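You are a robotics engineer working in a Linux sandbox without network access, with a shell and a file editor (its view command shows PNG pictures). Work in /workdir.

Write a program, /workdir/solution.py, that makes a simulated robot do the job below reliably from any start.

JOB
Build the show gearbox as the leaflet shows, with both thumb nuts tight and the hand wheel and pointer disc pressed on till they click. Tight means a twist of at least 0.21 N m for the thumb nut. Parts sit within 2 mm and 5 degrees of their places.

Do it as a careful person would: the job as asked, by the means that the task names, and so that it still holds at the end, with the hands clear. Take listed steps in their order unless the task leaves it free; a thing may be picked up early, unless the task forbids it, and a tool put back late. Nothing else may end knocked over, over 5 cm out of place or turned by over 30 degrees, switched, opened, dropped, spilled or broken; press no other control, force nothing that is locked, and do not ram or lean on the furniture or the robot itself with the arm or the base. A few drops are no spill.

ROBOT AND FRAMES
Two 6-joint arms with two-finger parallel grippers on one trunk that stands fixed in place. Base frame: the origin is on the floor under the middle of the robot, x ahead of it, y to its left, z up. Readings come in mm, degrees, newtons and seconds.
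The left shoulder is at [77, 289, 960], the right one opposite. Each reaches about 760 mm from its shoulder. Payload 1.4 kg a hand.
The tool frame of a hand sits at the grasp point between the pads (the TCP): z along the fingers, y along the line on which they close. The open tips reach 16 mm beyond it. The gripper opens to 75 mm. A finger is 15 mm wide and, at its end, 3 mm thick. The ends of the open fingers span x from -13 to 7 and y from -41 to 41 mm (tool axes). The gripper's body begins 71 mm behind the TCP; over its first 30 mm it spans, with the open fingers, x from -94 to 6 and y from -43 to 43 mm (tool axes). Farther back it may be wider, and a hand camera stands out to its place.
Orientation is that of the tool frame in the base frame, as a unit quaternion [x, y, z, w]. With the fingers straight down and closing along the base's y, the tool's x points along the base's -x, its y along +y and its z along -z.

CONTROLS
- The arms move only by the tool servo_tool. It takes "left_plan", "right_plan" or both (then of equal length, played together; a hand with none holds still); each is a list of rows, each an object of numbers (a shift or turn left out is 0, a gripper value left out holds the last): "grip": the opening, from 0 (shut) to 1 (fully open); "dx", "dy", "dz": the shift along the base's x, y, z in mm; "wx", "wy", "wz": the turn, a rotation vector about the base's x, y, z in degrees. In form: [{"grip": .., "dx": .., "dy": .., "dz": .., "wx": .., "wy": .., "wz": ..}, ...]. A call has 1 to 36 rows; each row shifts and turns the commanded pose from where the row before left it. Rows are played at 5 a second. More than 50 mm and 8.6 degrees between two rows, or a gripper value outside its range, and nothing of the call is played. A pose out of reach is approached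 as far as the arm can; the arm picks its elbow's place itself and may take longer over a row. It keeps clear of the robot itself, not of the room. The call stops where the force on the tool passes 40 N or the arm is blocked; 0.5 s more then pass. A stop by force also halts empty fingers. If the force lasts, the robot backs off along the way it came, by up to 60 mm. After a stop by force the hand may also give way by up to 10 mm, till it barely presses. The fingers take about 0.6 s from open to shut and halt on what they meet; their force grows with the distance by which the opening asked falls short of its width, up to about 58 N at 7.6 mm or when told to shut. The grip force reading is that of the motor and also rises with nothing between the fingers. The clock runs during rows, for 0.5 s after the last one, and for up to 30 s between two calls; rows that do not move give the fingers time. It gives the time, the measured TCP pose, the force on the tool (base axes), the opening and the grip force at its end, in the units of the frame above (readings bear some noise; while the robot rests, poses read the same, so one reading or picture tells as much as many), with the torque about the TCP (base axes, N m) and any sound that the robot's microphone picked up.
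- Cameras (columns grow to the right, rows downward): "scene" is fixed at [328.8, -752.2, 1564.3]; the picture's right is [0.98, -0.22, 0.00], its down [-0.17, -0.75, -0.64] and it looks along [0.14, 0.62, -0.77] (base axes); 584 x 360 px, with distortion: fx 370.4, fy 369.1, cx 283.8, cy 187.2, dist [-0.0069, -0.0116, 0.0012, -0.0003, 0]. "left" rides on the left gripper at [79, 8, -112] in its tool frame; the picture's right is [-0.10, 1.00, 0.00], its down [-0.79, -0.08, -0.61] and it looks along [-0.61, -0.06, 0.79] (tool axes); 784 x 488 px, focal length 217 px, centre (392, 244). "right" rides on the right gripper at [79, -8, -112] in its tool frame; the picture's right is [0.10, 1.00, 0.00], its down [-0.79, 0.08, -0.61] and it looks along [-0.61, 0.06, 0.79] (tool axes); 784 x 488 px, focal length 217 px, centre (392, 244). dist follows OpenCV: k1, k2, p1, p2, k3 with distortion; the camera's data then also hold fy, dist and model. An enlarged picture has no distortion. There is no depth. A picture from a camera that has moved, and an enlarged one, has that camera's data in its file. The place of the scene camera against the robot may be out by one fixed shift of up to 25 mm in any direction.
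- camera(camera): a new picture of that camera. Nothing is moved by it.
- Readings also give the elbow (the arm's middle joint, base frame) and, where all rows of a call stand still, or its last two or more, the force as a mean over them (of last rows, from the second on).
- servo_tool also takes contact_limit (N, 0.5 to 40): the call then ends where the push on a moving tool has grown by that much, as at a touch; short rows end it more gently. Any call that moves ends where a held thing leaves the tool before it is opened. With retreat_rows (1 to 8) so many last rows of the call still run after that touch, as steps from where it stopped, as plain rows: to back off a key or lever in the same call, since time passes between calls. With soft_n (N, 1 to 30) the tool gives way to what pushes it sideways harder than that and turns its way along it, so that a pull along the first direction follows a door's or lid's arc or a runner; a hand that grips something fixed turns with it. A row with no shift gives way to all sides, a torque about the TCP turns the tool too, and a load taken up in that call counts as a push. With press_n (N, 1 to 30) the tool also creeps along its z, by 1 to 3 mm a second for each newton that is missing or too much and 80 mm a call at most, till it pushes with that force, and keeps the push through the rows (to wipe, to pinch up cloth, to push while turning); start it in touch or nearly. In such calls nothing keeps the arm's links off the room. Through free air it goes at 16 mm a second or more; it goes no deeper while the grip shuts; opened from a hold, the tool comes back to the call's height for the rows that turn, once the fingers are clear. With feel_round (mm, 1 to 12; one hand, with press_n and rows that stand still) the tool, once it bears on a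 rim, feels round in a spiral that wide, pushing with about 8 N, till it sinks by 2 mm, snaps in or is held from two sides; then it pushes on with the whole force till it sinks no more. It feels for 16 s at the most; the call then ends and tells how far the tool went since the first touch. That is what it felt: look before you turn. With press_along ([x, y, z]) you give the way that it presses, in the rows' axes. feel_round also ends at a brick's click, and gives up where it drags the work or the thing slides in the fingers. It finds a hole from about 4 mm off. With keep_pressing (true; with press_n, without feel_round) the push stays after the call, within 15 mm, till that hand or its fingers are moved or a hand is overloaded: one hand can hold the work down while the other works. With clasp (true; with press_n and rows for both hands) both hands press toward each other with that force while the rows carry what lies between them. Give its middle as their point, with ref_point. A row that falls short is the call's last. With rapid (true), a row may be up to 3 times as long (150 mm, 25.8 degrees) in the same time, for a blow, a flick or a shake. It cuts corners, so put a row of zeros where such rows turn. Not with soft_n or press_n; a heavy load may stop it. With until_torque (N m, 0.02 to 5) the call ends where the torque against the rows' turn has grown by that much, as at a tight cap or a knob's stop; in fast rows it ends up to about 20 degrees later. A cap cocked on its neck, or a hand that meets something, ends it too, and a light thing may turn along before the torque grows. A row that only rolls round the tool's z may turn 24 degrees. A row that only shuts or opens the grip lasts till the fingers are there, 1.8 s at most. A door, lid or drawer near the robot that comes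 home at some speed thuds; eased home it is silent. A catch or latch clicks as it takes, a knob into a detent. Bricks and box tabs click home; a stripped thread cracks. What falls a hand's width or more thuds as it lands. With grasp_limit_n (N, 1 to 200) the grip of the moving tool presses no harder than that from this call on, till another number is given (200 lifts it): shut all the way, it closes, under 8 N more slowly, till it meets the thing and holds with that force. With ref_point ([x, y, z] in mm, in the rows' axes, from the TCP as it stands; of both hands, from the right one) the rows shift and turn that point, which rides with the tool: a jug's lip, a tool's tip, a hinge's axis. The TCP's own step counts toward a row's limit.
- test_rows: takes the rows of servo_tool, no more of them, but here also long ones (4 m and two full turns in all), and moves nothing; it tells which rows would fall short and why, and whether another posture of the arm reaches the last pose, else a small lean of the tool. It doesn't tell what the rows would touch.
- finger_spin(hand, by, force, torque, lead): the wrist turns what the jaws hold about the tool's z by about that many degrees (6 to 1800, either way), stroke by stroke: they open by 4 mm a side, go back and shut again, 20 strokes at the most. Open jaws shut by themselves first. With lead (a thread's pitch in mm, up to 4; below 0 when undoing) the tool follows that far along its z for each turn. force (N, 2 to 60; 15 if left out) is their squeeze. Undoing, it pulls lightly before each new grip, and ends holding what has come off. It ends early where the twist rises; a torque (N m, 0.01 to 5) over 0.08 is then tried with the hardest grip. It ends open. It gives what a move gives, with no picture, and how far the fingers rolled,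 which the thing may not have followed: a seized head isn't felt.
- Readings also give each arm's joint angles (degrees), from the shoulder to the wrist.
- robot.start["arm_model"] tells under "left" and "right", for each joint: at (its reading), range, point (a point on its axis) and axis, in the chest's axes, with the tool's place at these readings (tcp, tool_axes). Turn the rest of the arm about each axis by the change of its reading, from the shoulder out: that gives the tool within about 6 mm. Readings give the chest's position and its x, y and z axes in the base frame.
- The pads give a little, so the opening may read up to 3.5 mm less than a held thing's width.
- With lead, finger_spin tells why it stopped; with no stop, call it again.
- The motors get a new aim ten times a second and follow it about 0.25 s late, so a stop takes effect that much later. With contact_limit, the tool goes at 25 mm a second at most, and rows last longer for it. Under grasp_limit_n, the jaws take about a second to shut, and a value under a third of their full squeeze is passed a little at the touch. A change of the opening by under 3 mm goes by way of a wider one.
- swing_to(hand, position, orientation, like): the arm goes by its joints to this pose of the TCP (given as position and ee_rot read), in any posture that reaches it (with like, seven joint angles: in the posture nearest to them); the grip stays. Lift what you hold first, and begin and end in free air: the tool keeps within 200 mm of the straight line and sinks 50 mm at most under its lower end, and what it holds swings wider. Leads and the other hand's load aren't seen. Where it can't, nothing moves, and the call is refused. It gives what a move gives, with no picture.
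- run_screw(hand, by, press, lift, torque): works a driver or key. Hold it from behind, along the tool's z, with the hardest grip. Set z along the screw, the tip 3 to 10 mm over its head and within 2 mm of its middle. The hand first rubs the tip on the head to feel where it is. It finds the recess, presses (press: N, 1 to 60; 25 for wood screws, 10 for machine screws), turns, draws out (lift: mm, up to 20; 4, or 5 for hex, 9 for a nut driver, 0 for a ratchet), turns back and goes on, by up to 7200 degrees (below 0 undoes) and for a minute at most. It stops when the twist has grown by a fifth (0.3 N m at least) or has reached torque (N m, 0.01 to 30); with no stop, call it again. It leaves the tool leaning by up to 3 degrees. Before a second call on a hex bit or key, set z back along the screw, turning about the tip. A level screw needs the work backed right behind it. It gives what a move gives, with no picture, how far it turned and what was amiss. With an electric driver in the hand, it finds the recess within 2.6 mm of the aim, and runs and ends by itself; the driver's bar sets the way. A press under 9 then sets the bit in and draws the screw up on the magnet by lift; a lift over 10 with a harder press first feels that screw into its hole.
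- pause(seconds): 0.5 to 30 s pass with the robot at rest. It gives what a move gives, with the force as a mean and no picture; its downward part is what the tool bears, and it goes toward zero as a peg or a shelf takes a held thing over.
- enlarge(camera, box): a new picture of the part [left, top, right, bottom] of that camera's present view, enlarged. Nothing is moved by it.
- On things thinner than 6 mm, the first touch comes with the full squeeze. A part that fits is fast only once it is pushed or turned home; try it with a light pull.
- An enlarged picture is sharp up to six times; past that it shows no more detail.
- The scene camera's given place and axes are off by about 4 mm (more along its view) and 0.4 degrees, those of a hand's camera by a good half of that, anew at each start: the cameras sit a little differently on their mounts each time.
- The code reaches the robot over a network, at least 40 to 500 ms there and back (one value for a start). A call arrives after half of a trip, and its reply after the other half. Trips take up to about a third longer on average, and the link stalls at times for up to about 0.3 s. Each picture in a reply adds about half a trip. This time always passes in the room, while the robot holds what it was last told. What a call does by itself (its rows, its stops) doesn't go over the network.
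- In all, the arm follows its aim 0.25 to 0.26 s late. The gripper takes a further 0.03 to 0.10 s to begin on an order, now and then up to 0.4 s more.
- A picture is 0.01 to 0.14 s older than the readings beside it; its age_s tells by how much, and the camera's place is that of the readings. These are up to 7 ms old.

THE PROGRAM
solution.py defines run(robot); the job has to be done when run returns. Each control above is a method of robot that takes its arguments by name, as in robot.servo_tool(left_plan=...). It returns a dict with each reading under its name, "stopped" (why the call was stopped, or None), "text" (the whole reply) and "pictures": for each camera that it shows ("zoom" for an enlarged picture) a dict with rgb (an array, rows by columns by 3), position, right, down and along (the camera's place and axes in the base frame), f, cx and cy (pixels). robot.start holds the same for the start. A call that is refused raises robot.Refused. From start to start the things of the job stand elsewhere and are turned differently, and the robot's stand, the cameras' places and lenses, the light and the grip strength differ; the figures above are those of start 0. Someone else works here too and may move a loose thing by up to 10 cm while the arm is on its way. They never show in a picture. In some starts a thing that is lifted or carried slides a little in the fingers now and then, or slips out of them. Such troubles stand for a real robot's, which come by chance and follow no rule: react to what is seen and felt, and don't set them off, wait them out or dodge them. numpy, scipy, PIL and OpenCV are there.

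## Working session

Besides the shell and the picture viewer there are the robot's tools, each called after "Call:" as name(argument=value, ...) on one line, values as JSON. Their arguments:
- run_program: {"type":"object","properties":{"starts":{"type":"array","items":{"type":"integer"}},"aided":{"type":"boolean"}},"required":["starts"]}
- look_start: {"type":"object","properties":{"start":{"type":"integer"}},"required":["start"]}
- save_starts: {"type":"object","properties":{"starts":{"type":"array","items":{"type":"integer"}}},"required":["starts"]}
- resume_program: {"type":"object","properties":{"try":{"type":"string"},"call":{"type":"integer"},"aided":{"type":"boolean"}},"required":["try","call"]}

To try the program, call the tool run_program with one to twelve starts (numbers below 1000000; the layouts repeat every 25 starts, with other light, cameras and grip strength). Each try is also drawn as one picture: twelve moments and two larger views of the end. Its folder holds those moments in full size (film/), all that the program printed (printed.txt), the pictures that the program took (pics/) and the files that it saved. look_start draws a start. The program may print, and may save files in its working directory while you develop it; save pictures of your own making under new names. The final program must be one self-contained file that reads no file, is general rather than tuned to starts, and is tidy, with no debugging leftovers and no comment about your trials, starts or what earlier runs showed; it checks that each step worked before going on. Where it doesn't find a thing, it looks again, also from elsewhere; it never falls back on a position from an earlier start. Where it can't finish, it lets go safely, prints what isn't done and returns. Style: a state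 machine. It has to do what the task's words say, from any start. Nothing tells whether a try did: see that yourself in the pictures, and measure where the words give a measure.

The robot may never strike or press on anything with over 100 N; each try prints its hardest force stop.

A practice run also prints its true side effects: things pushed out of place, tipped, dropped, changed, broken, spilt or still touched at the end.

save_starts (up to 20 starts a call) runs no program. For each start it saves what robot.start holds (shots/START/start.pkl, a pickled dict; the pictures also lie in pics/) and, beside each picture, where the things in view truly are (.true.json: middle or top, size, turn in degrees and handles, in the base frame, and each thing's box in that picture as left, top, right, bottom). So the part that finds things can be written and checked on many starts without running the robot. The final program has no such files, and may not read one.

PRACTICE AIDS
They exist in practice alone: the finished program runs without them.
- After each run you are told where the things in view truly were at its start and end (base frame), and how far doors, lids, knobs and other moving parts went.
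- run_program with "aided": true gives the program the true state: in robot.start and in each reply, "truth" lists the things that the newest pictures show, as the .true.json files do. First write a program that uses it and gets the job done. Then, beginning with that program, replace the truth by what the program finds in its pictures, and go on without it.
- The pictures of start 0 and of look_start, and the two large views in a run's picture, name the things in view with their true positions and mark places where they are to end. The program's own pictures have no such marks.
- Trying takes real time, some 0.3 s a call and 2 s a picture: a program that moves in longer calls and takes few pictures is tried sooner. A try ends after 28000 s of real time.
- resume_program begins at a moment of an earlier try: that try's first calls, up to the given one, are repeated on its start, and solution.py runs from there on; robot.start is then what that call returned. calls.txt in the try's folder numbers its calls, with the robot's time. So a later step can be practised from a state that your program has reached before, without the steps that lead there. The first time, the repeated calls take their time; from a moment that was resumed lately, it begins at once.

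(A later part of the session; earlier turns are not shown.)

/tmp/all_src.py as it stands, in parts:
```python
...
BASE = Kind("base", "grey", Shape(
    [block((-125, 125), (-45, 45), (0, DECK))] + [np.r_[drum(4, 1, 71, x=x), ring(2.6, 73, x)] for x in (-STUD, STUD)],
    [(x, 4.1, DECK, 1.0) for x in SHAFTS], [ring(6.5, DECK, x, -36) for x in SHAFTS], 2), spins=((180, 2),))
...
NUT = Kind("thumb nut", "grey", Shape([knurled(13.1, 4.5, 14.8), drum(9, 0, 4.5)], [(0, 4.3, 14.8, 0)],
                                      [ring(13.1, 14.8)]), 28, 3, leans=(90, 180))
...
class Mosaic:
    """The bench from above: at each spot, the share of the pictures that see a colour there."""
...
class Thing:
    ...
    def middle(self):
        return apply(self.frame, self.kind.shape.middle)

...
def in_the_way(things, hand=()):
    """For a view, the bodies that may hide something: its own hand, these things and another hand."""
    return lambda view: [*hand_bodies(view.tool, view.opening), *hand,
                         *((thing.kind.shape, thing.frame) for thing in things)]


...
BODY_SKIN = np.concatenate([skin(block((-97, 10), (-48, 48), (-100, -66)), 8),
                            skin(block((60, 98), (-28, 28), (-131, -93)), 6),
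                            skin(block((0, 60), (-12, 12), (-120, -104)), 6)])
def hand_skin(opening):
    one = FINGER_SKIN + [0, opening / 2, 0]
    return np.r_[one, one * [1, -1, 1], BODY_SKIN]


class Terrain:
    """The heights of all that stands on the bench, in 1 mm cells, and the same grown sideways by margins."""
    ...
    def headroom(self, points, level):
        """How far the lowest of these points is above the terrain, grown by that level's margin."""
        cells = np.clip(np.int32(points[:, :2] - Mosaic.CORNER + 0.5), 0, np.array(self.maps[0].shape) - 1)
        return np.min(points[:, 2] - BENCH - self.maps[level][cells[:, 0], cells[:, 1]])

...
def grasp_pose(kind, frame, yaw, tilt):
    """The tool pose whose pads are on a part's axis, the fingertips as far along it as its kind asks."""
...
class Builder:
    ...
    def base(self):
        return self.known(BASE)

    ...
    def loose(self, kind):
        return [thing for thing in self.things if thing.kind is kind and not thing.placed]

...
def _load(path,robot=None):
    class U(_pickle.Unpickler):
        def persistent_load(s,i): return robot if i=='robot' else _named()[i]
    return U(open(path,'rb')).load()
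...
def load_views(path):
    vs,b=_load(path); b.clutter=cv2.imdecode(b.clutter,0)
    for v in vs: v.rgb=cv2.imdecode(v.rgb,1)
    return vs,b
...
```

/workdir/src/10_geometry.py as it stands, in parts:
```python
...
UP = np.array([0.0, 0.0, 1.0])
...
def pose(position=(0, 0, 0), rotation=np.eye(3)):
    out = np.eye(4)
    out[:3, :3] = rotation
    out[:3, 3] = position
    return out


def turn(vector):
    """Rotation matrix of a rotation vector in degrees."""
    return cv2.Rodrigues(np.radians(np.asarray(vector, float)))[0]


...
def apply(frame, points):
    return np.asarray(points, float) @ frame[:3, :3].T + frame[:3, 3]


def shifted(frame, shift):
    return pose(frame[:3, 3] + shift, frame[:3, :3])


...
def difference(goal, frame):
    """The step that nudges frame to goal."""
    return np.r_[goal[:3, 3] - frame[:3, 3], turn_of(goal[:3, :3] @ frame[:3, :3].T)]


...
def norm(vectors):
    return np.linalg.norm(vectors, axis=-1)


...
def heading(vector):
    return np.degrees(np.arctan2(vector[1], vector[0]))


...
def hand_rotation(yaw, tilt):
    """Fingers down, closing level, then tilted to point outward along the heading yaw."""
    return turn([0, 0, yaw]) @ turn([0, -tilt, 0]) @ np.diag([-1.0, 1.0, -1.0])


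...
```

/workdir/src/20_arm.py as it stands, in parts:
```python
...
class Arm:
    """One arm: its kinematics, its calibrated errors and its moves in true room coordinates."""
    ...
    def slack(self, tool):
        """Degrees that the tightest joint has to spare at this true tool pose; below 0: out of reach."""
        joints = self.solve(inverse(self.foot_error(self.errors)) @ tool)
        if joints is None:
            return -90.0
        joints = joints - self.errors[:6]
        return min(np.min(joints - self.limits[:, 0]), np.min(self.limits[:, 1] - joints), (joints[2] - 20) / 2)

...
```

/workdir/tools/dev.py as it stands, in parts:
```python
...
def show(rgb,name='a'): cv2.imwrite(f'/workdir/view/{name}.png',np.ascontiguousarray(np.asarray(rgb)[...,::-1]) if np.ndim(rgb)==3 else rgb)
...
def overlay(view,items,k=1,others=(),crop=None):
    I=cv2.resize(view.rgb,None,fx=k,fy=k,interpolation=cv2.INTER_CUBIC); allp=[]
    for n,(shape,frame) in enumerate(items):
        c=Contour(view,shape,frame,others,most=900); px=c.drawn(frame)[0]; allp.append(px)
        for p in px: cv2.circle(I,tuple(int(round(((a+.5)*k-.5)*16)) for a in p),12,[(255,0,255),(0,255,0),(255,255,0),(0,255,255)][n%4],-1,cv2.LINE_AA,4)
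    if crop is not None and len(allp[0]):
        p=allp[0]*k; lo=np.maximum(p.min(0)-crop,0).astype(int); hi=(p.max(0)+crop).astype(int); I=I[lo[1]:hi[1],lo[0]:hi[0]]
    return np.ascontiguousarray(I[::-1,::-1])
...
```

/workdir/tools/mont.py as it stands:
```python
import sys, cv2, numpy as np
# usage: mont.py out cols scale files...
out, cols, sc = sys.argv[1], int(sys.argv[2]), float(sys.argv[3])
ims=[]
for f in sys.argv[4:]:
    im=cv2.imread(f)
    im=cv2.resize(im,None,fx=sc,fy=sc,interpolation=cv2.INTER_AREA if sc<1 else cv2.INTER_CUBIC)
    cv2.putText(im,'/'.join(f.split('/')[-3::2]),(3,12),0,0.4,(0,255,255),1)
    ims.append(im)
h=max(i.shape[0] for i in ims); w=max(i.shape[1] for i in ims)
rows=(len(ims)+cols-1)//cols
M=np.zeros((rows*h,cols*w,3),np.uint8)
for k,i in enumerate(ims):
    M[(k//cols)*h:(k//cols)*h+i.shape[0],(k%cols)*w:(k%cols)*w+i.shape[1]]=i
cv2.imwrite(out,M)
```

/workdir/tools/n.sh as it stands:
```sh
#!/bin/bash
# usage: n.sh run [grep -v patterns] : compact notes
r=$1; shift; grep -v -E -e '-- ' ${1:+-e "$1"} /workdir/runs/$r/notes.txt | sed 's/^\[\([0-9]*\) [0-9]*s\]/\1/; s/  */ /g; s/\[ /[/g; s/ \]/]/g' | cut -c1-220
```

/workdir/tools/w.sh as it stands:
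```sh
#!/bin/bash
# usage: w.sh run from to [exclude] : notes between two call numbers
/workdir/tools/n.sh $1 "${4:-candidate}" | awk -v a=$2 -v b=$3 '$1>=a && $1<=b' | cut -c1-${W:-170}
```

```bash
cd /workdir && for x in "0 110" "1 509" "4 348" "6 145" "8 110" "10 204"; do set -- $x; echo == $1; W=120 tools/w.sh 019_start$1 $(($2-17)) $(($2+10)) 'candidate|register|carried|grasp|hover' | awk '/in hand/{f=1} f' | awk '/home/{h=$0;next} {if(h)print h; h=""; print}' | head -14; done; for s in 0 1 3 4 5 6 8 9 10; do tools/n.sh 019_start$s | awk '/ enter /{c++} /plan|SETBACK/{if(c)printf "%d ",c; c=0} END{print c}'; done
```

```text
== 0
98 in hand [0.55 -0.5 0.61 0.1 -0.12 0.42] 0.96 slid [0.62 -0.59 0.54 0.16 -0.08 1.13] 0.96
101 home [-0.74 0.48 0.34] [-0.23 -0.13 0.02] [-6.7 8.2 -0.4]
102 enter [2.83 0.45 0.9] [5.1 -6.1 -0.9] [-2.38 -0.36 -2.33]
103 enter [2.13 0.33 -0.29] [2.2 -1.8 4.] [-2.35 0.47 -6.14]
104 enter [2.83 -1.26 -0.84] [1.5 -1.5 4.3] [-4.26 1.43 -8.77]
105 enter [2.69 -1.29 -0.44] [3. -1.6 2.3] [-5.87 1.98 -9.37]
106 enter [1.43 -1.28 -0.35] [0.8 0.1 1.3] [-6.27 2.76 -9.07]
107 enter [-0.7 -0.22 -1.16] [-1.9 2.3 0.5] [-5.7 2.31 -8.07]
108 enter [-0.4 0.28 -1.25] [-0.6 0.5 -0.2] [-5.58 2.04 -8.9]
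110 SETBACK shaft it doesn't go in
113 in hand [0.02 -0.06 -0.04 0.01 -0.01 0.52] 0.95 slid [0.03 -0.07 -0.04 0.03 -0.01 1.29] 0.95
117 home [-0.46 -0.31 -1.02] [0.14 0.1 0.17] [4.6 -5.6 -0.2]
118 enter [0.45 -0.64 -0.38] [-2.4 1.2 0.7] [-0.54 0.55 -2.52]
119 enter [2.08 -2.43 -0.99] [-0.7 -0.6 2.7] [-2. 2.17 -7.05]
== 1
496 in hand [0.28 -0.07 0.38 -0.15 0. -0.11] 0.86 slid [0.3 -0.08 0.37 -0.17 -0. -0.3] 0.86
500 home [0.48 0.52 0.19] [-0.2 0.11 -0.01] [1.2 -0.8 -1.]
501 enter [0.26 0.07 -0.17] [0.5 -0.5 1.2] [0.09 -0.2 -1.64]
502 enter [1.51 -0.44 -1.41] [-1. -0.4 2.9] [-1.38 0.42 -5.55]
503 enter [2.08 0.12 -1.52] [-4. -0.7 3.1] [-2.86 -0.51 -8.92]
504 enter [2.24 0.39 -1.13] [3.9 0.2 4.8] [-4.21 -0.87 -9.49]
505 enter [1.22 -0.42 -0.82] [3.5 1.3 2.8] [-5.06 0.96 -9.19]
506 enter [1.05 -0.15 -1.03] [0.9 0. 3.1] [-5.59 -0.47 -8.81]
507 enter [1.51 -0.62 -0.92] [0.5 -0.3 2.7] [-6.6 0.46 -9.17]
509 SETBACK bush it doesn't go in
512 in hand [0.04 0. -0.03 0. -0.05 -0.34] 0.88 slid [0.06 0.01 -0.05 0.03 -0.06 -0.65] 0.87
513 home [0.24 0.17 1.03] [0.09 0.16 0.03] [-0.9 -0.1 2.2]
514 enter [-0.26 0.36 -1.17] [-0.6 0.6 1.3] [0.37 -0.33 0.18]
515 enter [0.34 -0.39 -6.27] [-3.9 -0.5 1.1] [-0.11 0.2 0.26]
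== 4
333 in hand [0.86 -0.59 0. -0.05 -0.32 0.11] 0.81 slid [1.02 -0.76 -0.09 -0.01 -0.37 0.13] 0.8
339 home [0.31 0.06 0.99] [0.05 -0.13 -0.16] [2.2 -2.5 0.1]
340 enter [2.33 -3.12 1.16] [1.5 -1.4 1.3] [-1.82 2.27 -1.71]
341 enter [2.6 -1.45 0.58] [1. -1.8 0.8] [-2.82 3.51 -6.54]
342 enter [1.46 -0.91 -0.27] [-1.7 3.1 1.] [-3.1 4.18 -8.24]
343 enter [0.32 -1.72 -0.1] [-1.7 2. 0.4] [-2.91 5.69 -9.67]
344 enter [1.08 -1.93 0.82] [4.7 -6.1 0.4] [-5.19 5.48 -9.8]
345 enter [-0.75 -0.65 -0.03] [-1.8 1.5 0.7] [-4.59 5.57 -8.41]
346 enter [-0.27 -0.35 0.52] [1.6 -2.2 1.1] [-4.5 5.52 -9.3]
348 SETBACK yellow double gear it doesn't go in
351 in hand [0.16 -0.17 -0.11 0.11 -0.05 -0.03] 0.79 slid [0.2 -0.22 -0.14 0.08 -0.05 -0.04] 0.79
353 home [0.15 0.38 -1.01] [0.04 -0.11 0.07] [-4.9 4.7 -0.5]
354 enter [-0.15 -0.02 -3.23] [-2.6 3.5 0.4] [1.7 1.09 0.21]
355 down [-0.07 -0.68 18.65] [-1.7 1.5 0.] [-0.97 0.09 -1.44]
== 6
134 in hand [0.27 -0.02 0.79 0.36 0.02 -0.11] 0.93 slid [0.32 -0.07 0.77 0.43 0.07 -0.27] 0.95
136 home [0.28 -0.2 -1.42] [-0.15 0.12 0.24] [4.6 -3.6 0.]
137 enter [0.29 -0.18 -1.03] [-7.1 5.5 1.1] [-0.04 0.36 -2.43]
138 enter [-0.07 -0.71 -0.91] [0.3 0. 2.5] [-0.16 0.79 -7.55]
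139 enter [-0.19 -0.33 -1.7] [-1.2 2.3 2.9] [-0.15 0.92 -8.62]
140 enter [0.27 -0.16 -1.34] [1.2 0.7 2.8] [-0.02 0.98 -9.32]
141 enter [0.18 0.2 -1.75] [-2.1 2.2 2.6] [-0.25 0.88 -8.46]
142 enter [0.02 -0.02 -1.6] [-5.7 5.1 3.8] [-0.77 0.06 -8.91]
143 enter [0.03 0.07 -1.2] [-1.9 2.1 3.3] [-0.08 0.8 -9.37]
145 SETBACK shaft it doesn't go in
148 in hand [-0.09 -0.01 0.09 -0.01 0.12 -0.08] 0.94 slid [-0.09 -0.01 0.09 -0.01 0.14 -0.29] 0.94
150 home [-0.16 0.15 0.57] [0.02 -0.17 -0.12] [-6.8 5.3 -0.6]
151 enter [0.58 -0.04 -0.5] [6.7 -5.4 -0.6] [-0.8 -0.78 -1.02]
152 enter [-0.63 0.28 -5.63] [-2.1 2.1 -0.1] [0.25 -0.34 -0.76]
== 8
97 in hand [0.25 -0.21 0.65 -0. -0.19 -0.31] 0.99 slid [0.24 -0.2 0.68 0. -0.2 -0.74] 0.99
101 home [0.31 0.38 -0.04] [-0.11 -0.09 -0.11] [-5.7 3.5 0.1]
102 enter [1.69 -1.81 0.1] [-0.1 0.1 1.2] [-0.64 2.13 -1.73]
103 enter [1.33 -1.31 -1.01] [-0.8 -0.2 3.] [-2.3 1.58 -5.89]
104 enter [1.51 -0.89 -0.98] [-3. 2.7 3.5] [-2.96 2.4 -8.88]
105 enter [1.56 -0.8 -0.7] [0.1 -1. 3.3] [-3.17 3.72 -9.26]
106 enter [1.03 -1.48 -0.47] [-1.3 2. 0.] [-3.83 5. -9.24]
107 enter [1.05 -1.42 -0.8] [-1.2 0.8 1.5] [-4.41 5.54 -8.69]
108 enter [-0.91 0.27 -1.79] [-2.1 0.7 0.3] [-4.34 4.01 -7.92]
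110 SETBACK shaft it doesn't go in
113 in hand [-0.07 0.03 0.09 -0.04 0.01 -0.35] 0.99 slid [-0.09 0.04 0.11 -0.05 0.01 -0.85] 0.99
116 home [0.34 0.64 -1.37] [-0.05 0.2 -0.11] [0.5 -0.6 0.]
117 enter [-0.7 -0.74 -2.06] [-5.9 4.3 1.5] [-0.15 -0.62 -0.97]
118 enter [-0.75 -0.13 -7.84] [-1.4 0.3 0.8] [0.75 0.81 -0.49]
== 10
192 in hand [0.57 0.43 -1.12 -0.19 0.05 0.01] 0.93 slid [1.09 0.75 -1.51 -0.64 0.21 -0.04] 0.94
195 home [0.02 -0.53 -0.65] [0.22 0.04 -0.02] [-2.9 -0.8 -1.1]
196 enter [2.33 1.05 -0.04] [-4.4 -3. 1.9] [-1.7 -1.02 -2.49]
197 enter [5.32 1.47 -0.2] [-4.3 -1.6 1.8] [-5.89 -2.06 -7.52]
198 enter [4.92 1.33 -0.19] [-0.1 0.1 3.3] [-8.7 -3.91 -9.37]
199 enter [2.18 0.56 -0.3] [-1.4 -1.6 1.1] [-9.47 -4.16 -9.31]
200 enter [1.42 0.34 -0.18] [2.9 1.1 0.1] [-10.21 -4.36 -9.21]
201 enter [-0.45 -0.44 -0.6] [0.2 -0.1 1.5] [-9.48 -3.8 -8.57]
202 enter [-0.33 -0.43 -0.7] [0.3 0. 2.] [-9.33 -3.5 -8.9]
204 SETBACK short spacer it doesn't go in
207 in hand [0.29 0.19 -0.24 -0.18 0.11 0.] 0.96 slid [0.43 0.26 -0.34 -0.43 0.22 0.] 0.95
209 home [0.39 0.39 1.11] [0.06 0.14 -0.01] [-0.3 0.3 0.8]
210 enter [0.51 1.13 -0.56] [-0.5 0.4 0.1] [-0.72 -0.42 -0.39]
211 enter [0.05 0.44 -6.35] [0.4 1. -0.2] [-0.95 0.16 0.37]
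2 7 6 2 2 2 1 7 1 2 2 2 1 2 1 2 2 2 2 2 2 2
2 2 2 2 2 2 2 2 2 2 1 2 2 1 2 7 2 2 2 1 1
3 1 2 2 1 2 2 2 2 2 2 2 2 2 2 1 2 2 3 1
6 6 2 4 2 1 2 1 7 1 1 2 2 1 2 1 2 2 2 1 2
2 2 2 2 2 1 4 2 2 1 2 2 2 2 2 2 2 6 2 2
3 1 7 2 2 2 2 2 2 2 2 2 2 2 2 2 2 2 2 2 0
2 7 2 2 2 2 1 2 2 2 2 2 2 2 2 1 2 2 2 2 1
2 3 2 2 2 1 2 2 2 2 2 1 2 2 2 2 2 2 2 2
2 1 2 3 7 2 2 2 1 1 2 1 1 2 2 2 2 3 2 2 2
```

```bash
cd /workdir && grep -h "meet" runs/019_start{3,10}/notes.txt | cut -c1-420; tools/w.sh 019_start3 390 525 'candidate|register|carried|home|stock|found|enter|down'; tools/w.sh 019_start10 390 545 'candidate|register|carried|home|stock|found|enter|down';  tools/w.sh 019_start10 640 712 'candidate|register|carried|stock|enter|down'; tools/w.sh 019_start6 600 680 'candidate|register|carried|home|enter|down'; for s in 0 1 3 4 5 6 7 8 9 10; do tools/n.sh 019_start$s | sed -n '/=== step 0/,/=== step 14/p' | awk '/plan/{k=$3" "$4} /lowered/&&$3>1.2{printf "%s %s %s; ",$1,k,$3}'; done
```

```text
[403 999s]   ! servo_tool  right hand out of reach, approached as far as the arm can: row 2 (row 2: the arm would meet the robot's body; short by 4.0 mm and 0.0 degrees)
[462 1115s]   ! servo_tool  right hand out of reach, approached as far as the arm can: row 1 (row 1: the arm would meet the robot's body; short by 3.0 mm and 0.0 degrees)
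[401 921s]   ! servo_tool  right hand out of reach, approached as far as the arm can: row 1 (row 1: the arm would meet the robot's body; short by 3.0 mm and 0.0 degrees)
[486 1082s]   ! servo_tool  right hand out of reach, approached as far as the arm can: row 1 (row 1: the arm would meet the robot's body; short by 3.0 mm and 0.0 degrees)
390 lowered -0.48
396 verify [0.23 0.07 0.2 -0.01 0.02 0.17] 0.98
396 === step 12
396 plan pillar [296.3 -305.15 759.12] right [0. 20.] [76.05 19.97] 3.69 
399 hover [-0.24 0.48 0.02 -0.01 0.08 -0.65] 0.93
403 ! servo_tool right hand out of reach, approached as far as the arm can: row 2 (row 2: the arm would meet the robot's body; short by 4.0 mm and 0.0 degrees)
405 SETBACK pillar not gripped
456 === step 12
456 plan pillar [296.98 -304.84 758.56] right [0. 20.] [75.2 20.06] 3.66 
458 hover [-0.37 -0.08 0.03 -0. 0.05 -0.49] 0.93
462 ! servo_tool right hand out of reach, approached as far as the arm can: row 1 (row 1: the arm would meet the robot's body; short by 3.0 mm and 0.0 degrees)
464 SETBACK pillar not gripped
515 === step 12
515 plan pillar [296.67 -305.09 758.84] right [0. 12.] [86.52 12.07] 3.61 
517 hover [0.02 0.55 0.06 -0.07 0.01 0.52] 0.91
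522 grasp 18.8 59.4 [-1.08 0.42 0.57] [-0.44 0.17 -0.4 0.05 -0.1 0.08]
395 verify [0.07 -0.1 -0.72 -0.01 -0.01 -0.21] 0.81
395 === step 11
395 plan pillar [293.19 -309.44 759.05] right [0. 20.] [45.59 19.85] 3.04 
397 hover [-0.29 0.18 0. -0.06 0.19 0.51] 0.93
401 ! servo_tool right hand out of reach, approached as far as the arm can: row 1 (row 1: the arm would meet the robot's body; short by 3.0 mm and 0.0 degrees)
403 SETBACK pillar not gripped
454 === step 11
454 plan pillar [358.42 -378.5 759.09] right [-15. 20.] [46.55 19.91] 2.8 
456 hover [-0.45 0.35 -0.05 0.08 0.11 0.11] 0.94
461 grasp 18.7 49.8 [0.86 -0.19 0.81] [-0.36 0.27 -0.1 -0.14 -0.15 -0.08]
466 in hand [0.13 0.13 0.54 -0.14 -0.03 0.01] 0.92 slid [0.1 0.1 0.59 -0.15 -0.03 0.11] 0.92
474 lowered -1.29
480 verify [-0.01 0.19 0.17 -0.24 0.14 0.94] 0.97
480 === step 12
480 plan pillar [293.58 -308.82 758.47] right [0. 20.] [76.17 20.04] 3.9 
482 hover [-0.1 0. 0.06 0.19 0.19 0.78] 0.93
486 ! servo_tool right hand out of reach, approached as far as the arm can: row 1 (row 1: the arm would meet the robot's body; short by 3.0 mm and 0.0 degrees)
488 SETBACK pillar not gripped
539 === step 12
539 plan pillar [293.31 -309.64 758.85] right [0. 12.] [88.41 12.07] 3.92 
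541 hover [0.01 0.43 0.03 -0.08 0.08 0.82] 0.92
643 verify [0. 0.23 -0.27 -0.01 0.12 0.6] 0.95
643 === step 16
643 plan thumb nut [650.11 -91.9 747.22] right [15. 35.] [45.22 34.92] 6.0 
645 hover [1.75 1.11 0.71 0.08 -0.01 -0.44] 0.68
646 home [-3.51 -0.65 13.85] [0.17 -0.33 -0.78] [-0.22 0.26 -0.07]
647 home [3.43 1.12 15.76] [-0.34 0.88 -0.17] [-0.8 1.1 0.]
649 SETBACK thumb nut not gripped
700 found shaft holder [555. 186. 751.] 1.23; pointer disc [302. -490. 750.] 1.31; hand wheel [507. -371. 760.] 1.30; thumb nut [666. -371. 747.] 1.16; bridge rest [324. 
700 === step 16
700 plan thumb nut [666.29 -370.58 747.32] right [0. 35.] [44.96 34.97] 5.38 
702 hover [0.23 -0.26 0.08 -0.07 -0.11 -0.06] 0.71
703 home [-3.68 -0.12 23.31] [-0.01 -0.23 -0.22] [-3.56 0.63 0.64]
704 home [1.3 -1.14 10.96] [-0.02 0.49 0.28] [0.9 -0.8 0.3]
705 home [0.04 -0.4 4.43] [0.11 0.17 -0.21] [-0.5 -1.1 0.2]
706 home [-0.23 -0.23 -0.94] [-0.1 -0.23 0.16] [-9.7 0.9 1.6]
707 grasp 26.5 50.2 [1.17 -0.56 0.57] [0.55 0.81 -1.06 -0.1 0.27 0.12]
712 in hand [-0.17 0.02 1. 0.36 0.05 0.18] 0.85 slid [-0.3 -0.11 1.1 0.4 0.06 0.37] 0.86
712 home [0.24 2.67 7.05] [-0.49 0.21 0.] [-0.72 -0.51 0.91]
601 hover [-0.1 -0.04 0.02 0.03 -0.01 -0.16] 0.72
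606 grasp 26.6 58.1 [0.57 0.08 1.58] [0.07 0.01 -0.62 -0.02 0.07 -0.12]
611 in hand [0.43 0.34 0.45 0.72 -0.44 -0.27] 0.8 slid [0.52 0.43 0.39 0.96 -0.46 -0.5] 0.8
621 lowered -1.32
627 verify [0.15 0.06 0.09 -0.05 0.22 -0.13] 0.78
627 === step 17
627 SETBACK thumb nut no grasp reaches it
678 stock shaft holder 0.90; base 0.68; hand wheel 0.90; thumb nut 0.92; pointer disc 0.87; bridge rest 0.80;
678 found shaft holder [531. 128. 750.] 1.25; hand wheel [470. -402. 760.] 1.28; thumb nut [667. -34. 747.] 1.22; pointer disc [537. -293. 750.] 1.16; bridge rest [359. -
678 === step 18
678 SETBACK thumb nut no grasp reaches it
181 shaft [606.47 7.66; 182 shaft [606.47 7.3; 183 shaft [606.47 6.94; 184 shaft [606.47 6.86; 
```

```bash
cd /workdir && cat > /tmp/b.py <<'E'
exec(open('/workdir/tools/dev.py').read())
for ck in (0,18):
  n,b=_load(f'/workdir/runs/019_start6/ck{ck}.pkl')
  nut=[t for t in b.loose(NUT) if t.middle[0]>650][0]
  T=Terrain([t for t in b.things if t is not nut],b.clutter); pts=hand_skin(40)
  for arm in b.arms:
    h=heading(nut.middle-arm.foot); print(ck,arm.side,arm.foot,h,norm((nut.middle-arm.foot)[:2]))
    for tilt in (20,24,28,32,36,40,44,48):
        row=[]
        for dy in range(-48,49,8):
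            t=grasp_pose(NUT,nut.frame,h+dy,tilt); s=arm.slack(t)
            row.append(f'{s:3.0f}/{arm.slack(shifted(t,50*UP)):3.0f}/{T.headroom(apply(t,BODY_SKIN),0):4.0f}' if s>-50 else ' '*12)
        print(tilt,'|'.join(row))
print(arm.points,arm.limits)
I=cv2.applyColorMap(np.uint8(np.clip(T.maps[0].astype(int)*2,0,255)),cv2.COLORMAP_TURBO); cv2.circle(I,tuple(np.int32(nut.middle[:2]-Mosaic.CORNER)[::-1]),14,(255,255,255),1); cv2.imwrite('/workdir/view/a.png',I[::-1,::-1][:,200:1250])
E
OMP_NUM_THREADS=1 python /tmp/b.py
```

```text
0 left [ 60.  300.  919.3] -28.79007635028133 692.7084553838969
20             |            |            |            |            |            |            |            |            |            |            |            |            
24             |            |            |            |            |            |            |            |            |            |            |            |            
28             |            |            |            |            |            |            |            |            |            |            |            |            
32             |            |            |            |            |            |            |            |            |            |            |            |            
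36             |            |            |            |            |            |            |            |            |            |            |            |            
40             |            |            |            |            |            |            |            |            |            |            |            |            
44             |            |            |            |            |            |            |            |            |            |            |            |            
48             |            |            |            |            |            |            |            |            |            |            |            |            
0 right [  60.  -300.   919.3] 23.69205196788174 662.9580396678315
20             |            |            |            |            |            |            |            |            |            |            |            |            
24             |            |            |            |            |            |            |            |            |            |            |            |            
28             |            |            |            |            |            |            |            |            |            |            |            |            
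32             |            |            |            |            |            |            |            |            |            |            |            |            
36             |            |            |            |            |            |            |            |            |            |            |            |            
40             |            |            |            |            |            |            |            |            |            |            |            |            
44             |            |            |            |  6/  4/   1|  8/  7/   1|  9/  8/   1|  8/  7/   1|  6/  4/   1|            |            |            |            
48             |            |  2/-90/ -48|  9/  8/  -9| 13/ 12/  -9| 14/ 14/  -9| 15/ 14/  -9| 15/ 14/  -9| 13/ 12/  -9| 10/  9/  -9|  3/ -1/   7|            |            
18 left [ 60.  300.  919.3] -28.79007635028133 692.7084553838969
20             |            |            |            |            |            |            |            |            |            |            |            |            
24             |            |            |            |            |            |            |            |            |            |            |            |            
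28             |            |            |            |            |            |            |            |            |            |            |            |            
32             |            |            |            |            |            |            |            |            |            |            |            |            
36             |            |            |            |            |            |            |            |            |            |            |            |            
40             |            |            |            |            |            |            |            |            |            |            |            |            
44             |            |            |            |            |            |            |            |            |            |            |            |            
48             |            |            |            |            |            |            |            |            |            |            |            |            
18 right [  60.  -300.   919.3] 23.69205196788174 662.9580396678315
20             |            |            |            |            |            |            |            |            |            |            |            |            
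24             |            |            |            |            |            |            |            |            |            |            |            |            
28             |            |            |            |            |            |            |            |            |            |            |            |            
32             |            |            |            |            |            |            |            |            |            |            |            |            
36             |            |            |            |            |            |            |            |            |            |            |            |            
40             |            |            |            |            |            |            |            |            |            |            |            |            
44             |            |            |            |  6/  4/ -53|  8/  7/ -45|  9/  8/ -38|  8/  7/ -33|  6/  4/ -20|            |            |            |            
48             |            |  2/-90/ -66|  9/  8/ -64| 13/ 12/ -64| 14/ 14/ -55| 15/ 14/ -48| 15/ 14/ -44| 13/ 12/ -32| 10/  9/  -8|  3/ -1/   7|            |            
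[[  60.  -300.   919.3]
 [  77.3 -310.1  960.2]
 [  97.3 -321.9 1223.2]
 [ 312.8 -448.5 1256.9]
 [ 347.7 -469.  1183.4]
 [ 313.8 -449.7 1147.6]] [[-148.  173.]
 [ -88.  118.]
 [   2.  175.]
 [ -88.   88.]
 [   2.  178.]
 [-118.  118.]]
```

View /workdir/view/a.png

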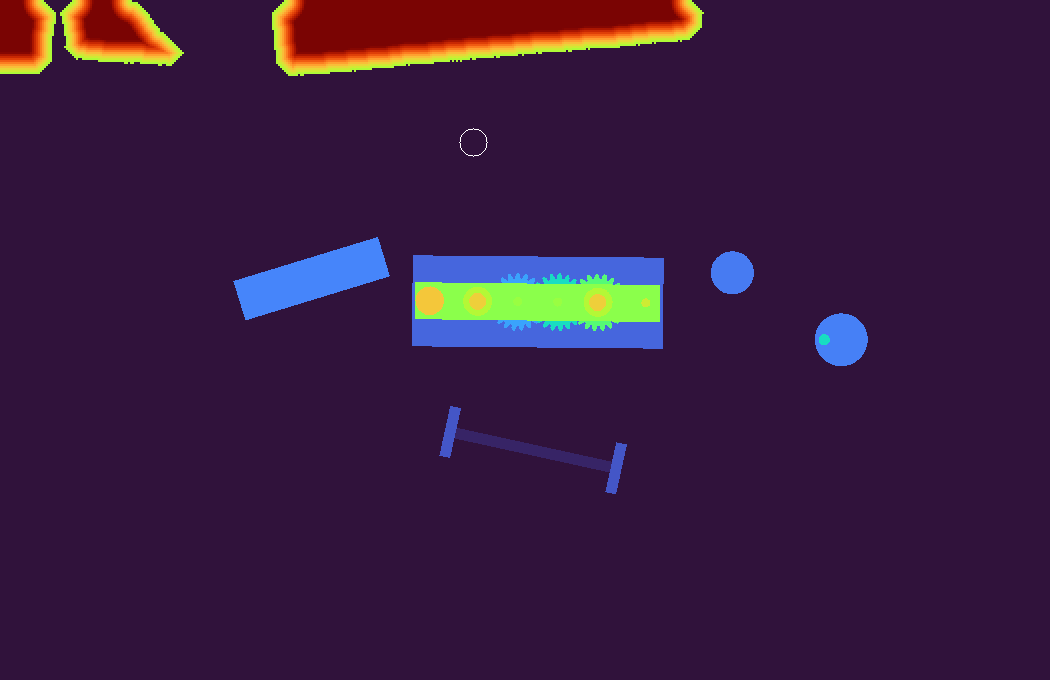

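```bash
cd /workdir && tools/n.sh 019_start5 | grep -E "errors" | cut -c1-220; grep errors runs/019_start5/notes.txt | cut -c150-330; tools/w.sh 019_start5 130 190 'candidate|carried|home|enter|down|grasp'; tools/w.sh 019_start4 259 259; cd runs; python ../tools/mont.py /workdir/view/a.png 1 0.8 019_start5/sk0148_verify.jpg 019_start4/sk0259_verify.jpg 019_start5/sk0543_hand.jpg 019_start6/sk0392_verify.jpg
```

```text
60 errors [-0.25 0.64 -0.35 1.18 0.56 2.22 0.03 0. 0.23 0.43 4.17 0.17 -3.63 0.06 -1.05 0. -0.06 -0.01 -0.16] [-0. -1.5 -1.3] [0.49 -0.16 0.13 -2.97 0.11 -0. 0.03 0.01 0.26 0.47 -6.84 -1.16 0.02 0.16 -0.47 0. 0.11 0.02 -
 [ 0.49 -0.16  0.13 -2.97  0.11 -0.    0.03  0.01  0.26  0.47 -6.84 -1.16  0.02  0.16 -0.47  0.    0.11  0.02 -0.03] [ 5.5  0.5 -0.4]
134 register right [-0.84 -1.39 -0.74] [-0.04 -0.01 -0.13] 0.73
134 register left [0.26 1.33 -0.36] [0.15 0.06 -0.01] 0.71
134 in hand [0.83 0.08 1.56 -0.05 -0.3 -0.01] 0.85 slid [1.47 0.29 0.68 0.07 -0.62 -0.43] 0.85
142 lowered -0.66
148 register right [-0.44 0.18 -0.26] [0.04 0.06 0.08] 0.73
148 register left [0.42 1.27 -0.1] [0.12 0. -0.1] 0.71
148 verify [0.14 -0.02 -2.19 0. 0.22 0.03] 0.85
148 === step 3
148 plan shaft [516.93 80.52 774.] right [45. 35.] [2.23 35.07] 4.78 
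150 hover [0.07 -0.05 0.02 0.13 -0.06 -0.24] 0.96
161 register right [0.06 0.01 0.25] [-0.04 -0.03 -0.08] 0.72
161 register left [0.23 1.16 -0.37] [0.13 0.02 -0.05] 0.71
161 in hand [1.24 -0.09 1.07 -0.04 -0.28 0.22] 0.85 slid [1.8 -0.05 0.9 0.02 -1.14 0.41] 0.86
170 lowered -1.12
176 register right [-0.03 -0.39 -0.15] [0.01 0.02 0.05] 0.75
176 register left [0.16 1.25 -0.23] [0.14 -0.01 -0.11] 0.72
176 verify [0.09 0.07 -2.43 0.01 0.23 -0.11] 0.89
176 === step 4
176 plan short spacer [308.57 13.47 746.31] right [45. 12.] [17.61 11.96] 3.17 
178 hover [0.13 -0.51 -0.04 -0.03 0.03 0.21] 0.82
188 register right [0.32 -0.07 0.61] [0.02 -0.11 -0.08] 0.77
188 register left [0.05 1.16 -0.82] [0.18 0.14 -0.02] 0.75
188 in hand [1.38 0.4 1.72 -0.36 0.46 -0.] 0.62 slid [0.45 -0.04 2.72 -0.87 0.84 0.01] 0.62
259 register right [-0.37 1.07 -0.22] [-0. 0.09 0.18] 0.76
259 register left [-0.02 0.87 -0.33] [0.11 -0.06 -0.14] 0.72
259 verify [0. -0.09 -2.63 0.07 -0.01 0.42] 0.86
259 === step 6
259 plan input pinion [488.82 265.49 772.11] left [0. 20.] [-46.92 19.95] 4.45 
```

View /workdir/view/a.png

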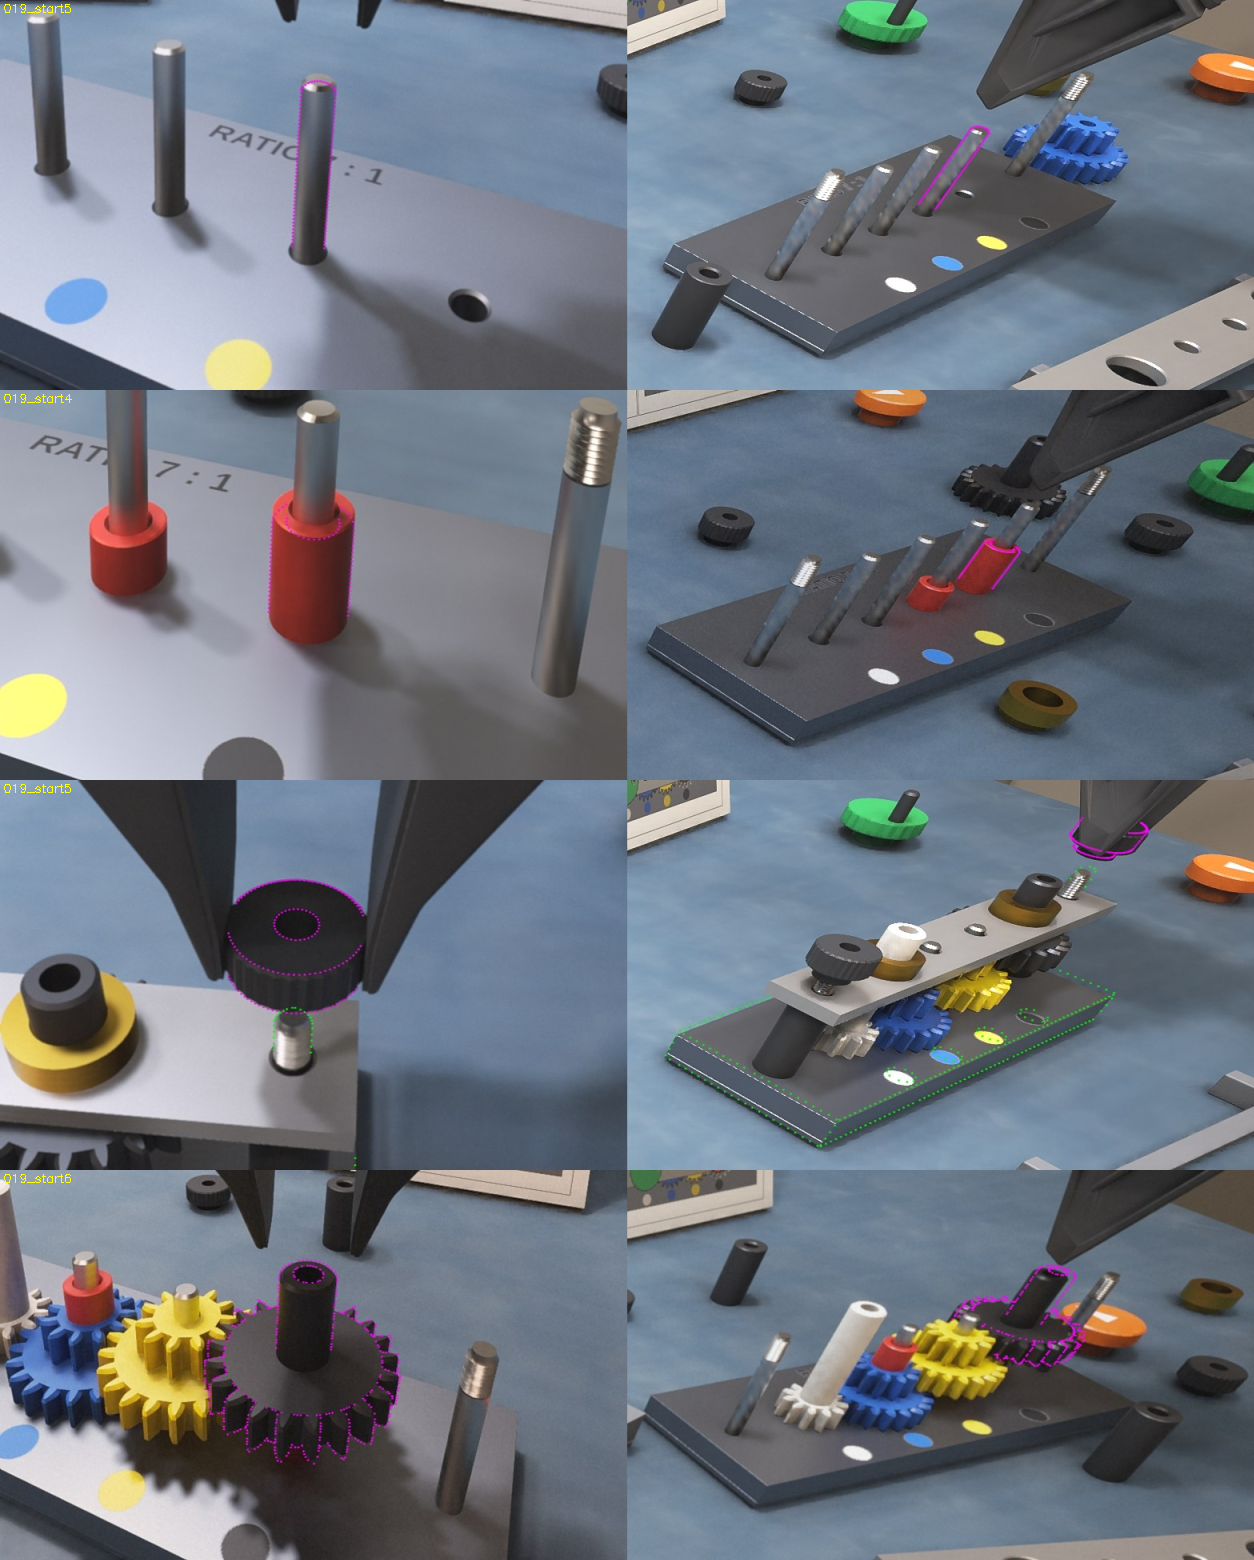

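```bash
cd /workdir && tools/w.sh 019_start5 543 543; tools/w.sh 019_start6 392 392;  tools/n.sh 019_start6 | grep "register" | cut -c1-70 | sed -n '20,60p'; cat > /tmp/b.py <<'E'
exec(open('/workdir/tools/dev.py').read())
vs,b=load_views('/workdir/runs/019_start6/sk0392_verify.pkl')
v=vs[1]; I=overlay(v,[(BASE.shape,b.base.frame)],2,in_the_way([t for t in b.things if t is not b.base])(v))
show(I)
E
OMP_NUM_THREADS=1 python /tmp/b.py
```

```text
543 register right [-0.62 -0.01 0.1] [0. -0. -0.14] 0.61
543 register left [-0.44 0.72 -0.49] [0.03 0.05 -0.09] 0.66
543 in hand [0.57 -0.09 1.14 0.09 -0.82 -0.15] 0.55 slid [1.89 -0.05 -0.09 -0.15 -1.53 0.01] 0.77
543 home [3.56 -0.01 5.25] [0.02 1.27 0.05] [0.82 -0.2 0.42]
392 register right [-0.65 0.98 0.22] [-0. -0.05 0.16] 0.83
392 register left [0.97 1.47 -0.58] [-0.02 0.05 -0.02] 0.71
392 verify [0.02 0.09 0.9 -0. -0.14 -0.02] 0.51
392 === step 11
392 plan pillar [432.98 -175.79 759.15] right [15. 28.] [16.98 27.96] 3.86 
206 register left [0.63 0.66 -0.17] [-0.01 0.07 0.08] 0.72
222 register right [-0.23 0.62 0.14] [0.02 0.03 0.01] 0.85
222 register left [0.61 0.47 -0.23] [-0.03 0.06 0.07] 0.74
236 register right [0.42 -0.95 0.09] [-0.07 0.02 -0.09] 0.8
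236 register left [0.55 0.74 -0.34] [0.01 0.02 0.13] 0.76
252 register right [-0.62 1.01 -0.29] [0.01 0.02 0.2] 0.85
252 register left [0.68 0.48 -0.] [0. 0.02 -0.06] 0.75
264 register right [0.38 0.29 0.2] [0.08 -0.05 -0.06] 0.89
264 register left [0.52 0.18 -0.15] [-0.06 0.07 0.] 0.74
279 register right [0.46 -1.01 0.05] [-0.02 0.01 -0.15] 0.84
279 register left [0.35 0.59 -0.24] [-0.05 0.05 0.15] 0.73
292 register right [-0.09 0.41 0.24] [0.02 0. 0.08] 0.98
292 register left [0.36 0.63 -0.44] [-0.07 0.07 0.08] 0.74
309 register right [-0.16 0.51 -0.04] [0.14 0. 0.09] 0.98
309 register left [0.39 0.43 -0.36] [-0.21 0.06 0.] 0.7
322 register left [0.02 -0.71 0.06] [-0.15 0.04 -0.07] 0.75
322 register right [0.18 0.04 -0.14] [-0.05 -0.07 -0.03] 0.81
337 register left [-0.36 -0.38 0.05] [-0.05 -0.01 0.08] 0.68
337 register right [0.38 0.28 -0.15] [-0. -0.04 -0.1] 0.81
351 register right [0.58 -0.03 -0.48] [0.02 -0.03 -0.1] 0.81
351 register left [0.62 1.74 -0.28] [0.02 0.06 0.13] 0.66
366 register right [0.32 -0.25 0.23] [-0.03 0.01 -0.08] 0.83
366 register left [0.69 1.96 -0.52] [0.04 0.04 0.22] 0.66
378 register right [-0.05 -0. -0.12] [0.05 0.06 0.02] 0.85
378 register left [0.79 1.91 -0.42] [-0.02 -0.02 0.18] 0.71
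392 register right [-0.65 0.98 0.22] [-0. -0.05 0.16] 0.83
392 register left [0.97 1.47 -0.58] [-0.02 0.05 -0.02] 0.71
405 register right [0.63 -0.19 -0.19] [-0.02 0.01 -0.06] 0.86
405 register left [0.58 1.5 -0.45] [0.02 0.03 0.07] 0.66
425 register right [-0.62 0.57 -0.1] [-0. 0. 0.02] 0.8
425 register left [0.73 0.55 -0.28] [0.15 -0.01 0.15] 0.74
438 register right [0.88 -1.26 0.26] [0.08 0.01 -0.16] 0.9
438 register left [0.4 1.58 -0.69] [-0.06 0.01 0.15] 0.71
454 register right [-0.2 -0.08 0.14] [0.12 0.01 0.03] 0.85
454 register left [0.3 1.67 -0.87] [-0.18 0. 0.09] 0.7
467 register right [0.11 0.42 -0.38] [-0.15 -0.03 -0.05] 1.0
467 register left [0.07 1.25 -0.83] [0. 0.02 0.15] 0.7
482 register right [-0.52 0.83 -0.14] [0.02 -0.02 0.11] 1.0
482 register left [0.24 0.95 -0.64] [-0.01 0.05 0.06] 0.67
494 register right [-0.16 -0.35 -0.21] [-0.07 0.02 0.09] 0.78
494 register left [0.35 0.68 -0.5] [0.11 0.01 -0.01] 0.67
```

View /workdir/view/a.png

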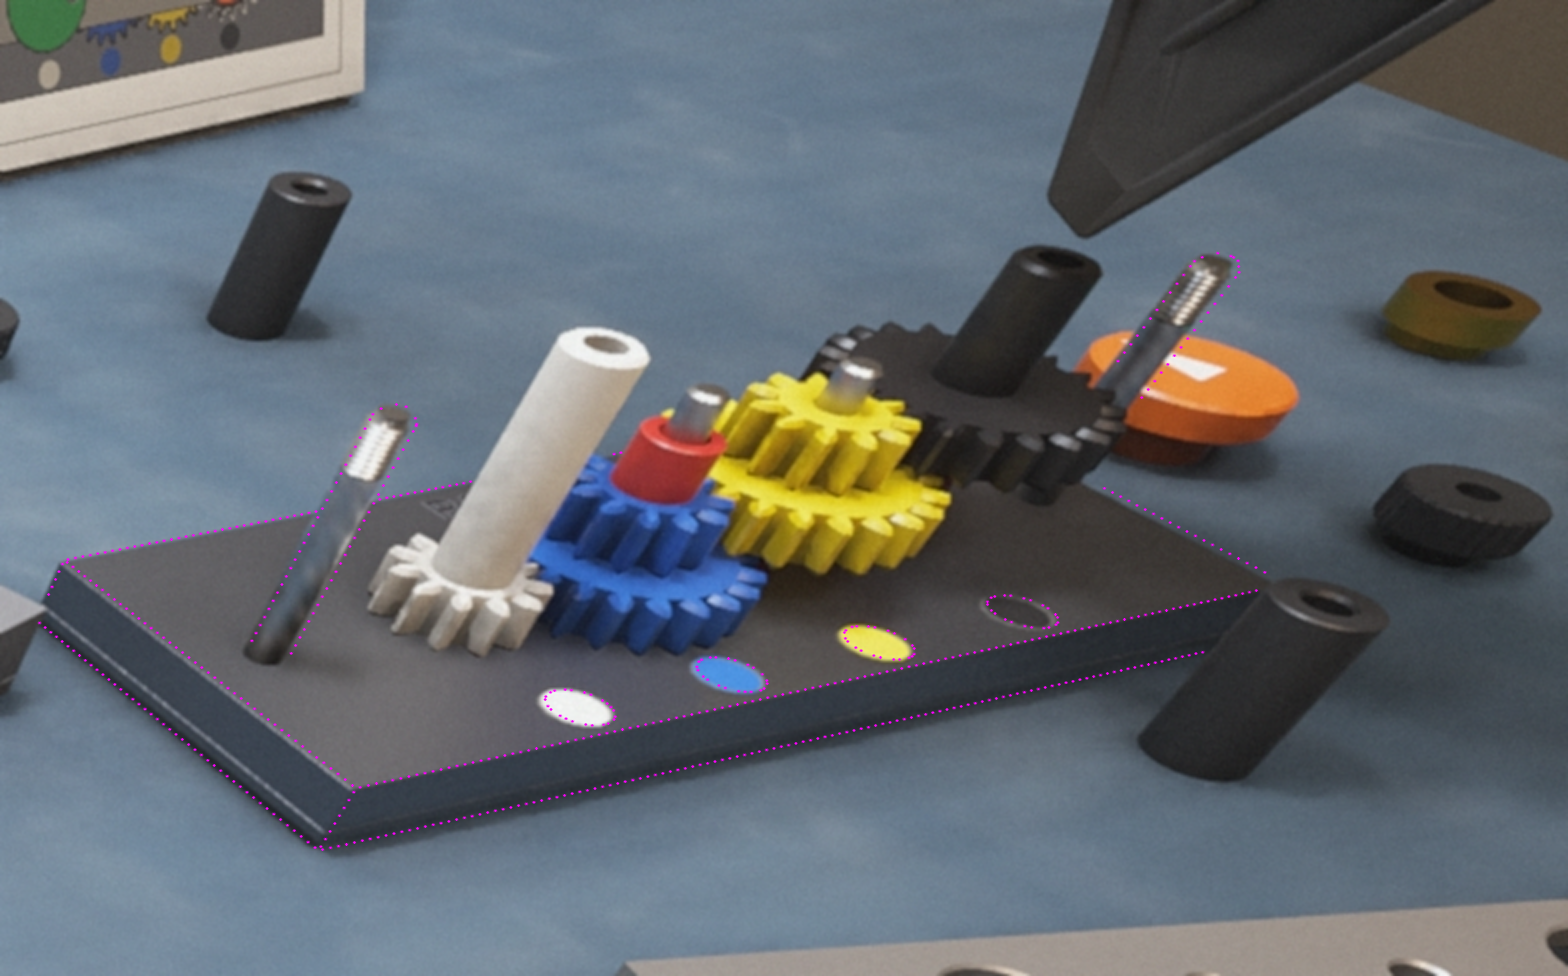

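```bash
cd /workdir && cat > /tmp/probe.py <<'E'
def note(*a): pass
def run(robot):
    import pickle
    arm=Arm(robot,'right'); out=[]
    def rows(steps): return [dict(zip(("dx","dy","dz","wx","wy","wz"),map(float,s))) for s in steps]
    for az,dy,tilt,z in itertools.product((-55,-25,0,30,60),(0,30,-30,60),(-15,4,20,35),(752,800)):
        d=turn(az*UP)[:,0]; g=pose([*(arm.foot+400*d)[:2],z],hand_rotation(az+dy,tilt))
        try: r=robot.test_rows(right_plan=rows([difference(shifted(g,150*UP),arm.read),np.r_[0,0,-150,0,0,0]]+[np.r_[-8*d,0,0,0]]*34)); t=r['text']
        except robot.Refused as e: t='REF '+str(e)
        out.append((az,dy,tilt,z,t))
    for tilt in (20,35,45,52):
        d=turn(20*UP)[:,0]; g=pose([*(arm.foot+540*d)[:2],752],hand_rotation(20,tilt))
        r=robot.test_rows(right_plan=rows([difference(g,arm.read)]+[np.r_[5*d,0,0,0]]*35)); out.append(('far',0,tilt,752,r['text']))
    pickle.dump(out,open('probe.pkl','wb')); print(list(r))
E
cat tools/build.sh; tools/build.sh /tmp/probe.py
```

```text
#!/bin/bash
# usage: build.sh [extra files...]  -> solution.py = src/*.py + extras
cd /workdir; python3 - "$@" <<'PY'
import sys,glob
parts=[open(f).read().rstrip('\n') for f in sorted(glob.glob('src/*.py'))+sys.argv[1:]]
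open('solution.py','w').write('\n\n\n'.join(parts)+'\n')
PY
python3 -m py_compile solution.py && wc -l solution.py
1838 solution.py
```

Call:
run_program(starts=[3])

```text
start 3: the program ran to its end; ended at 45 s after 164 calls; force stops 0; side effects: none; picture: runs/020_start3/film.png
truly, at the start (base frame, mm): steel shaft middle [553.0, 260.0, 774.0], turned -90.0 degrees; steel shaft middle [553.0, 220.0, 774.0], turned -90.0 degrees; steel shaft middle [553.0, 180.0, 774.0], turned -90.0 degrees; steel shaft middle [554.0, 140.0, 774.0], turned -90.0 degrees; input pinion middle [595.0, 328.0, 772.0], turned -9.0 degrees; double gear middle [410.0, -409.0, 752.0], turned 97.0 degrees; double gear middle [413.0, 297.0, 752.0], turned 115.0 degrees; output gear middle [314.0, -418.0, 759.0], turned -147.0 degrees; short spacer middle [371.0, 227.0, 746.0], turned -60.0 degrees; short spacer middle [490.0, 208.0, 746.0], turned 67.0 degrees; long spacer middle [314.0, 123.0, 752.0], turned 5.0 degrees; bridge plate middle [308.0, -61.0, 755.0], turned -83.0 degrees; pillar middle [304.0, -301.0, 759.0], turned -125.0 degrees; flanged bush middle [603.0, -219.0, 747.0], turned -179.0 degrees; pillar middle [569.0, 18.0, 759.0], turned 42.0 degrees; flanged bush middle [393.0, -275.0, 747.0], turned 83.0 degrees
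truly, at the end (base frame, mm): steel shaft middle [553.0, 260.0, 774.0], turned -90.0 degrees; steel shaft middle [553.0, 220.0, 774.0], turned -90.0 degrees; steel shaft middle [553.0, 180.0, 774.0], turned -90.0 degrees; steel shaft middle [554.0, 140.0, 774.0], turned -90.0 degrees; input pinion middle [595.0, 328.0, 772.0], turned -9.0 degrees; double gear middle [410.0, -409.0, 752.0], turned 97.0 degrees; double gear middle [413.0, 297.0, 752.0], turned 115.0 degrees; output gear middle [314.0, -418.0, 759.0], turned -147.0 degrees; short spacer middle [371.0, 227.0, 746.0], turned -60.0 degrees; short spacer middle [490.0, 208.0, 746.0], turned 67.0 degrees; long spacer middle [314.0, 123.0, 752.0], turned 5.0 degrees; bridge plate middle [308.0, -61.0, 755.0], turned -83.0 degrees; pillar middle [304.0, -301.0, 759.0], turned -125.0 degrees; flanged bush middle [603.0, -219.0, 747.0], turned -179.0 degrees; pillar middle [569.0, 18.0, 759.0], turned 42.0 degrees; flanged bush middle [393.0, -275.0, 747.0], turned 83.0 degrees
['stopped', 'text', 'right hand would fall short', 'pictures']
```

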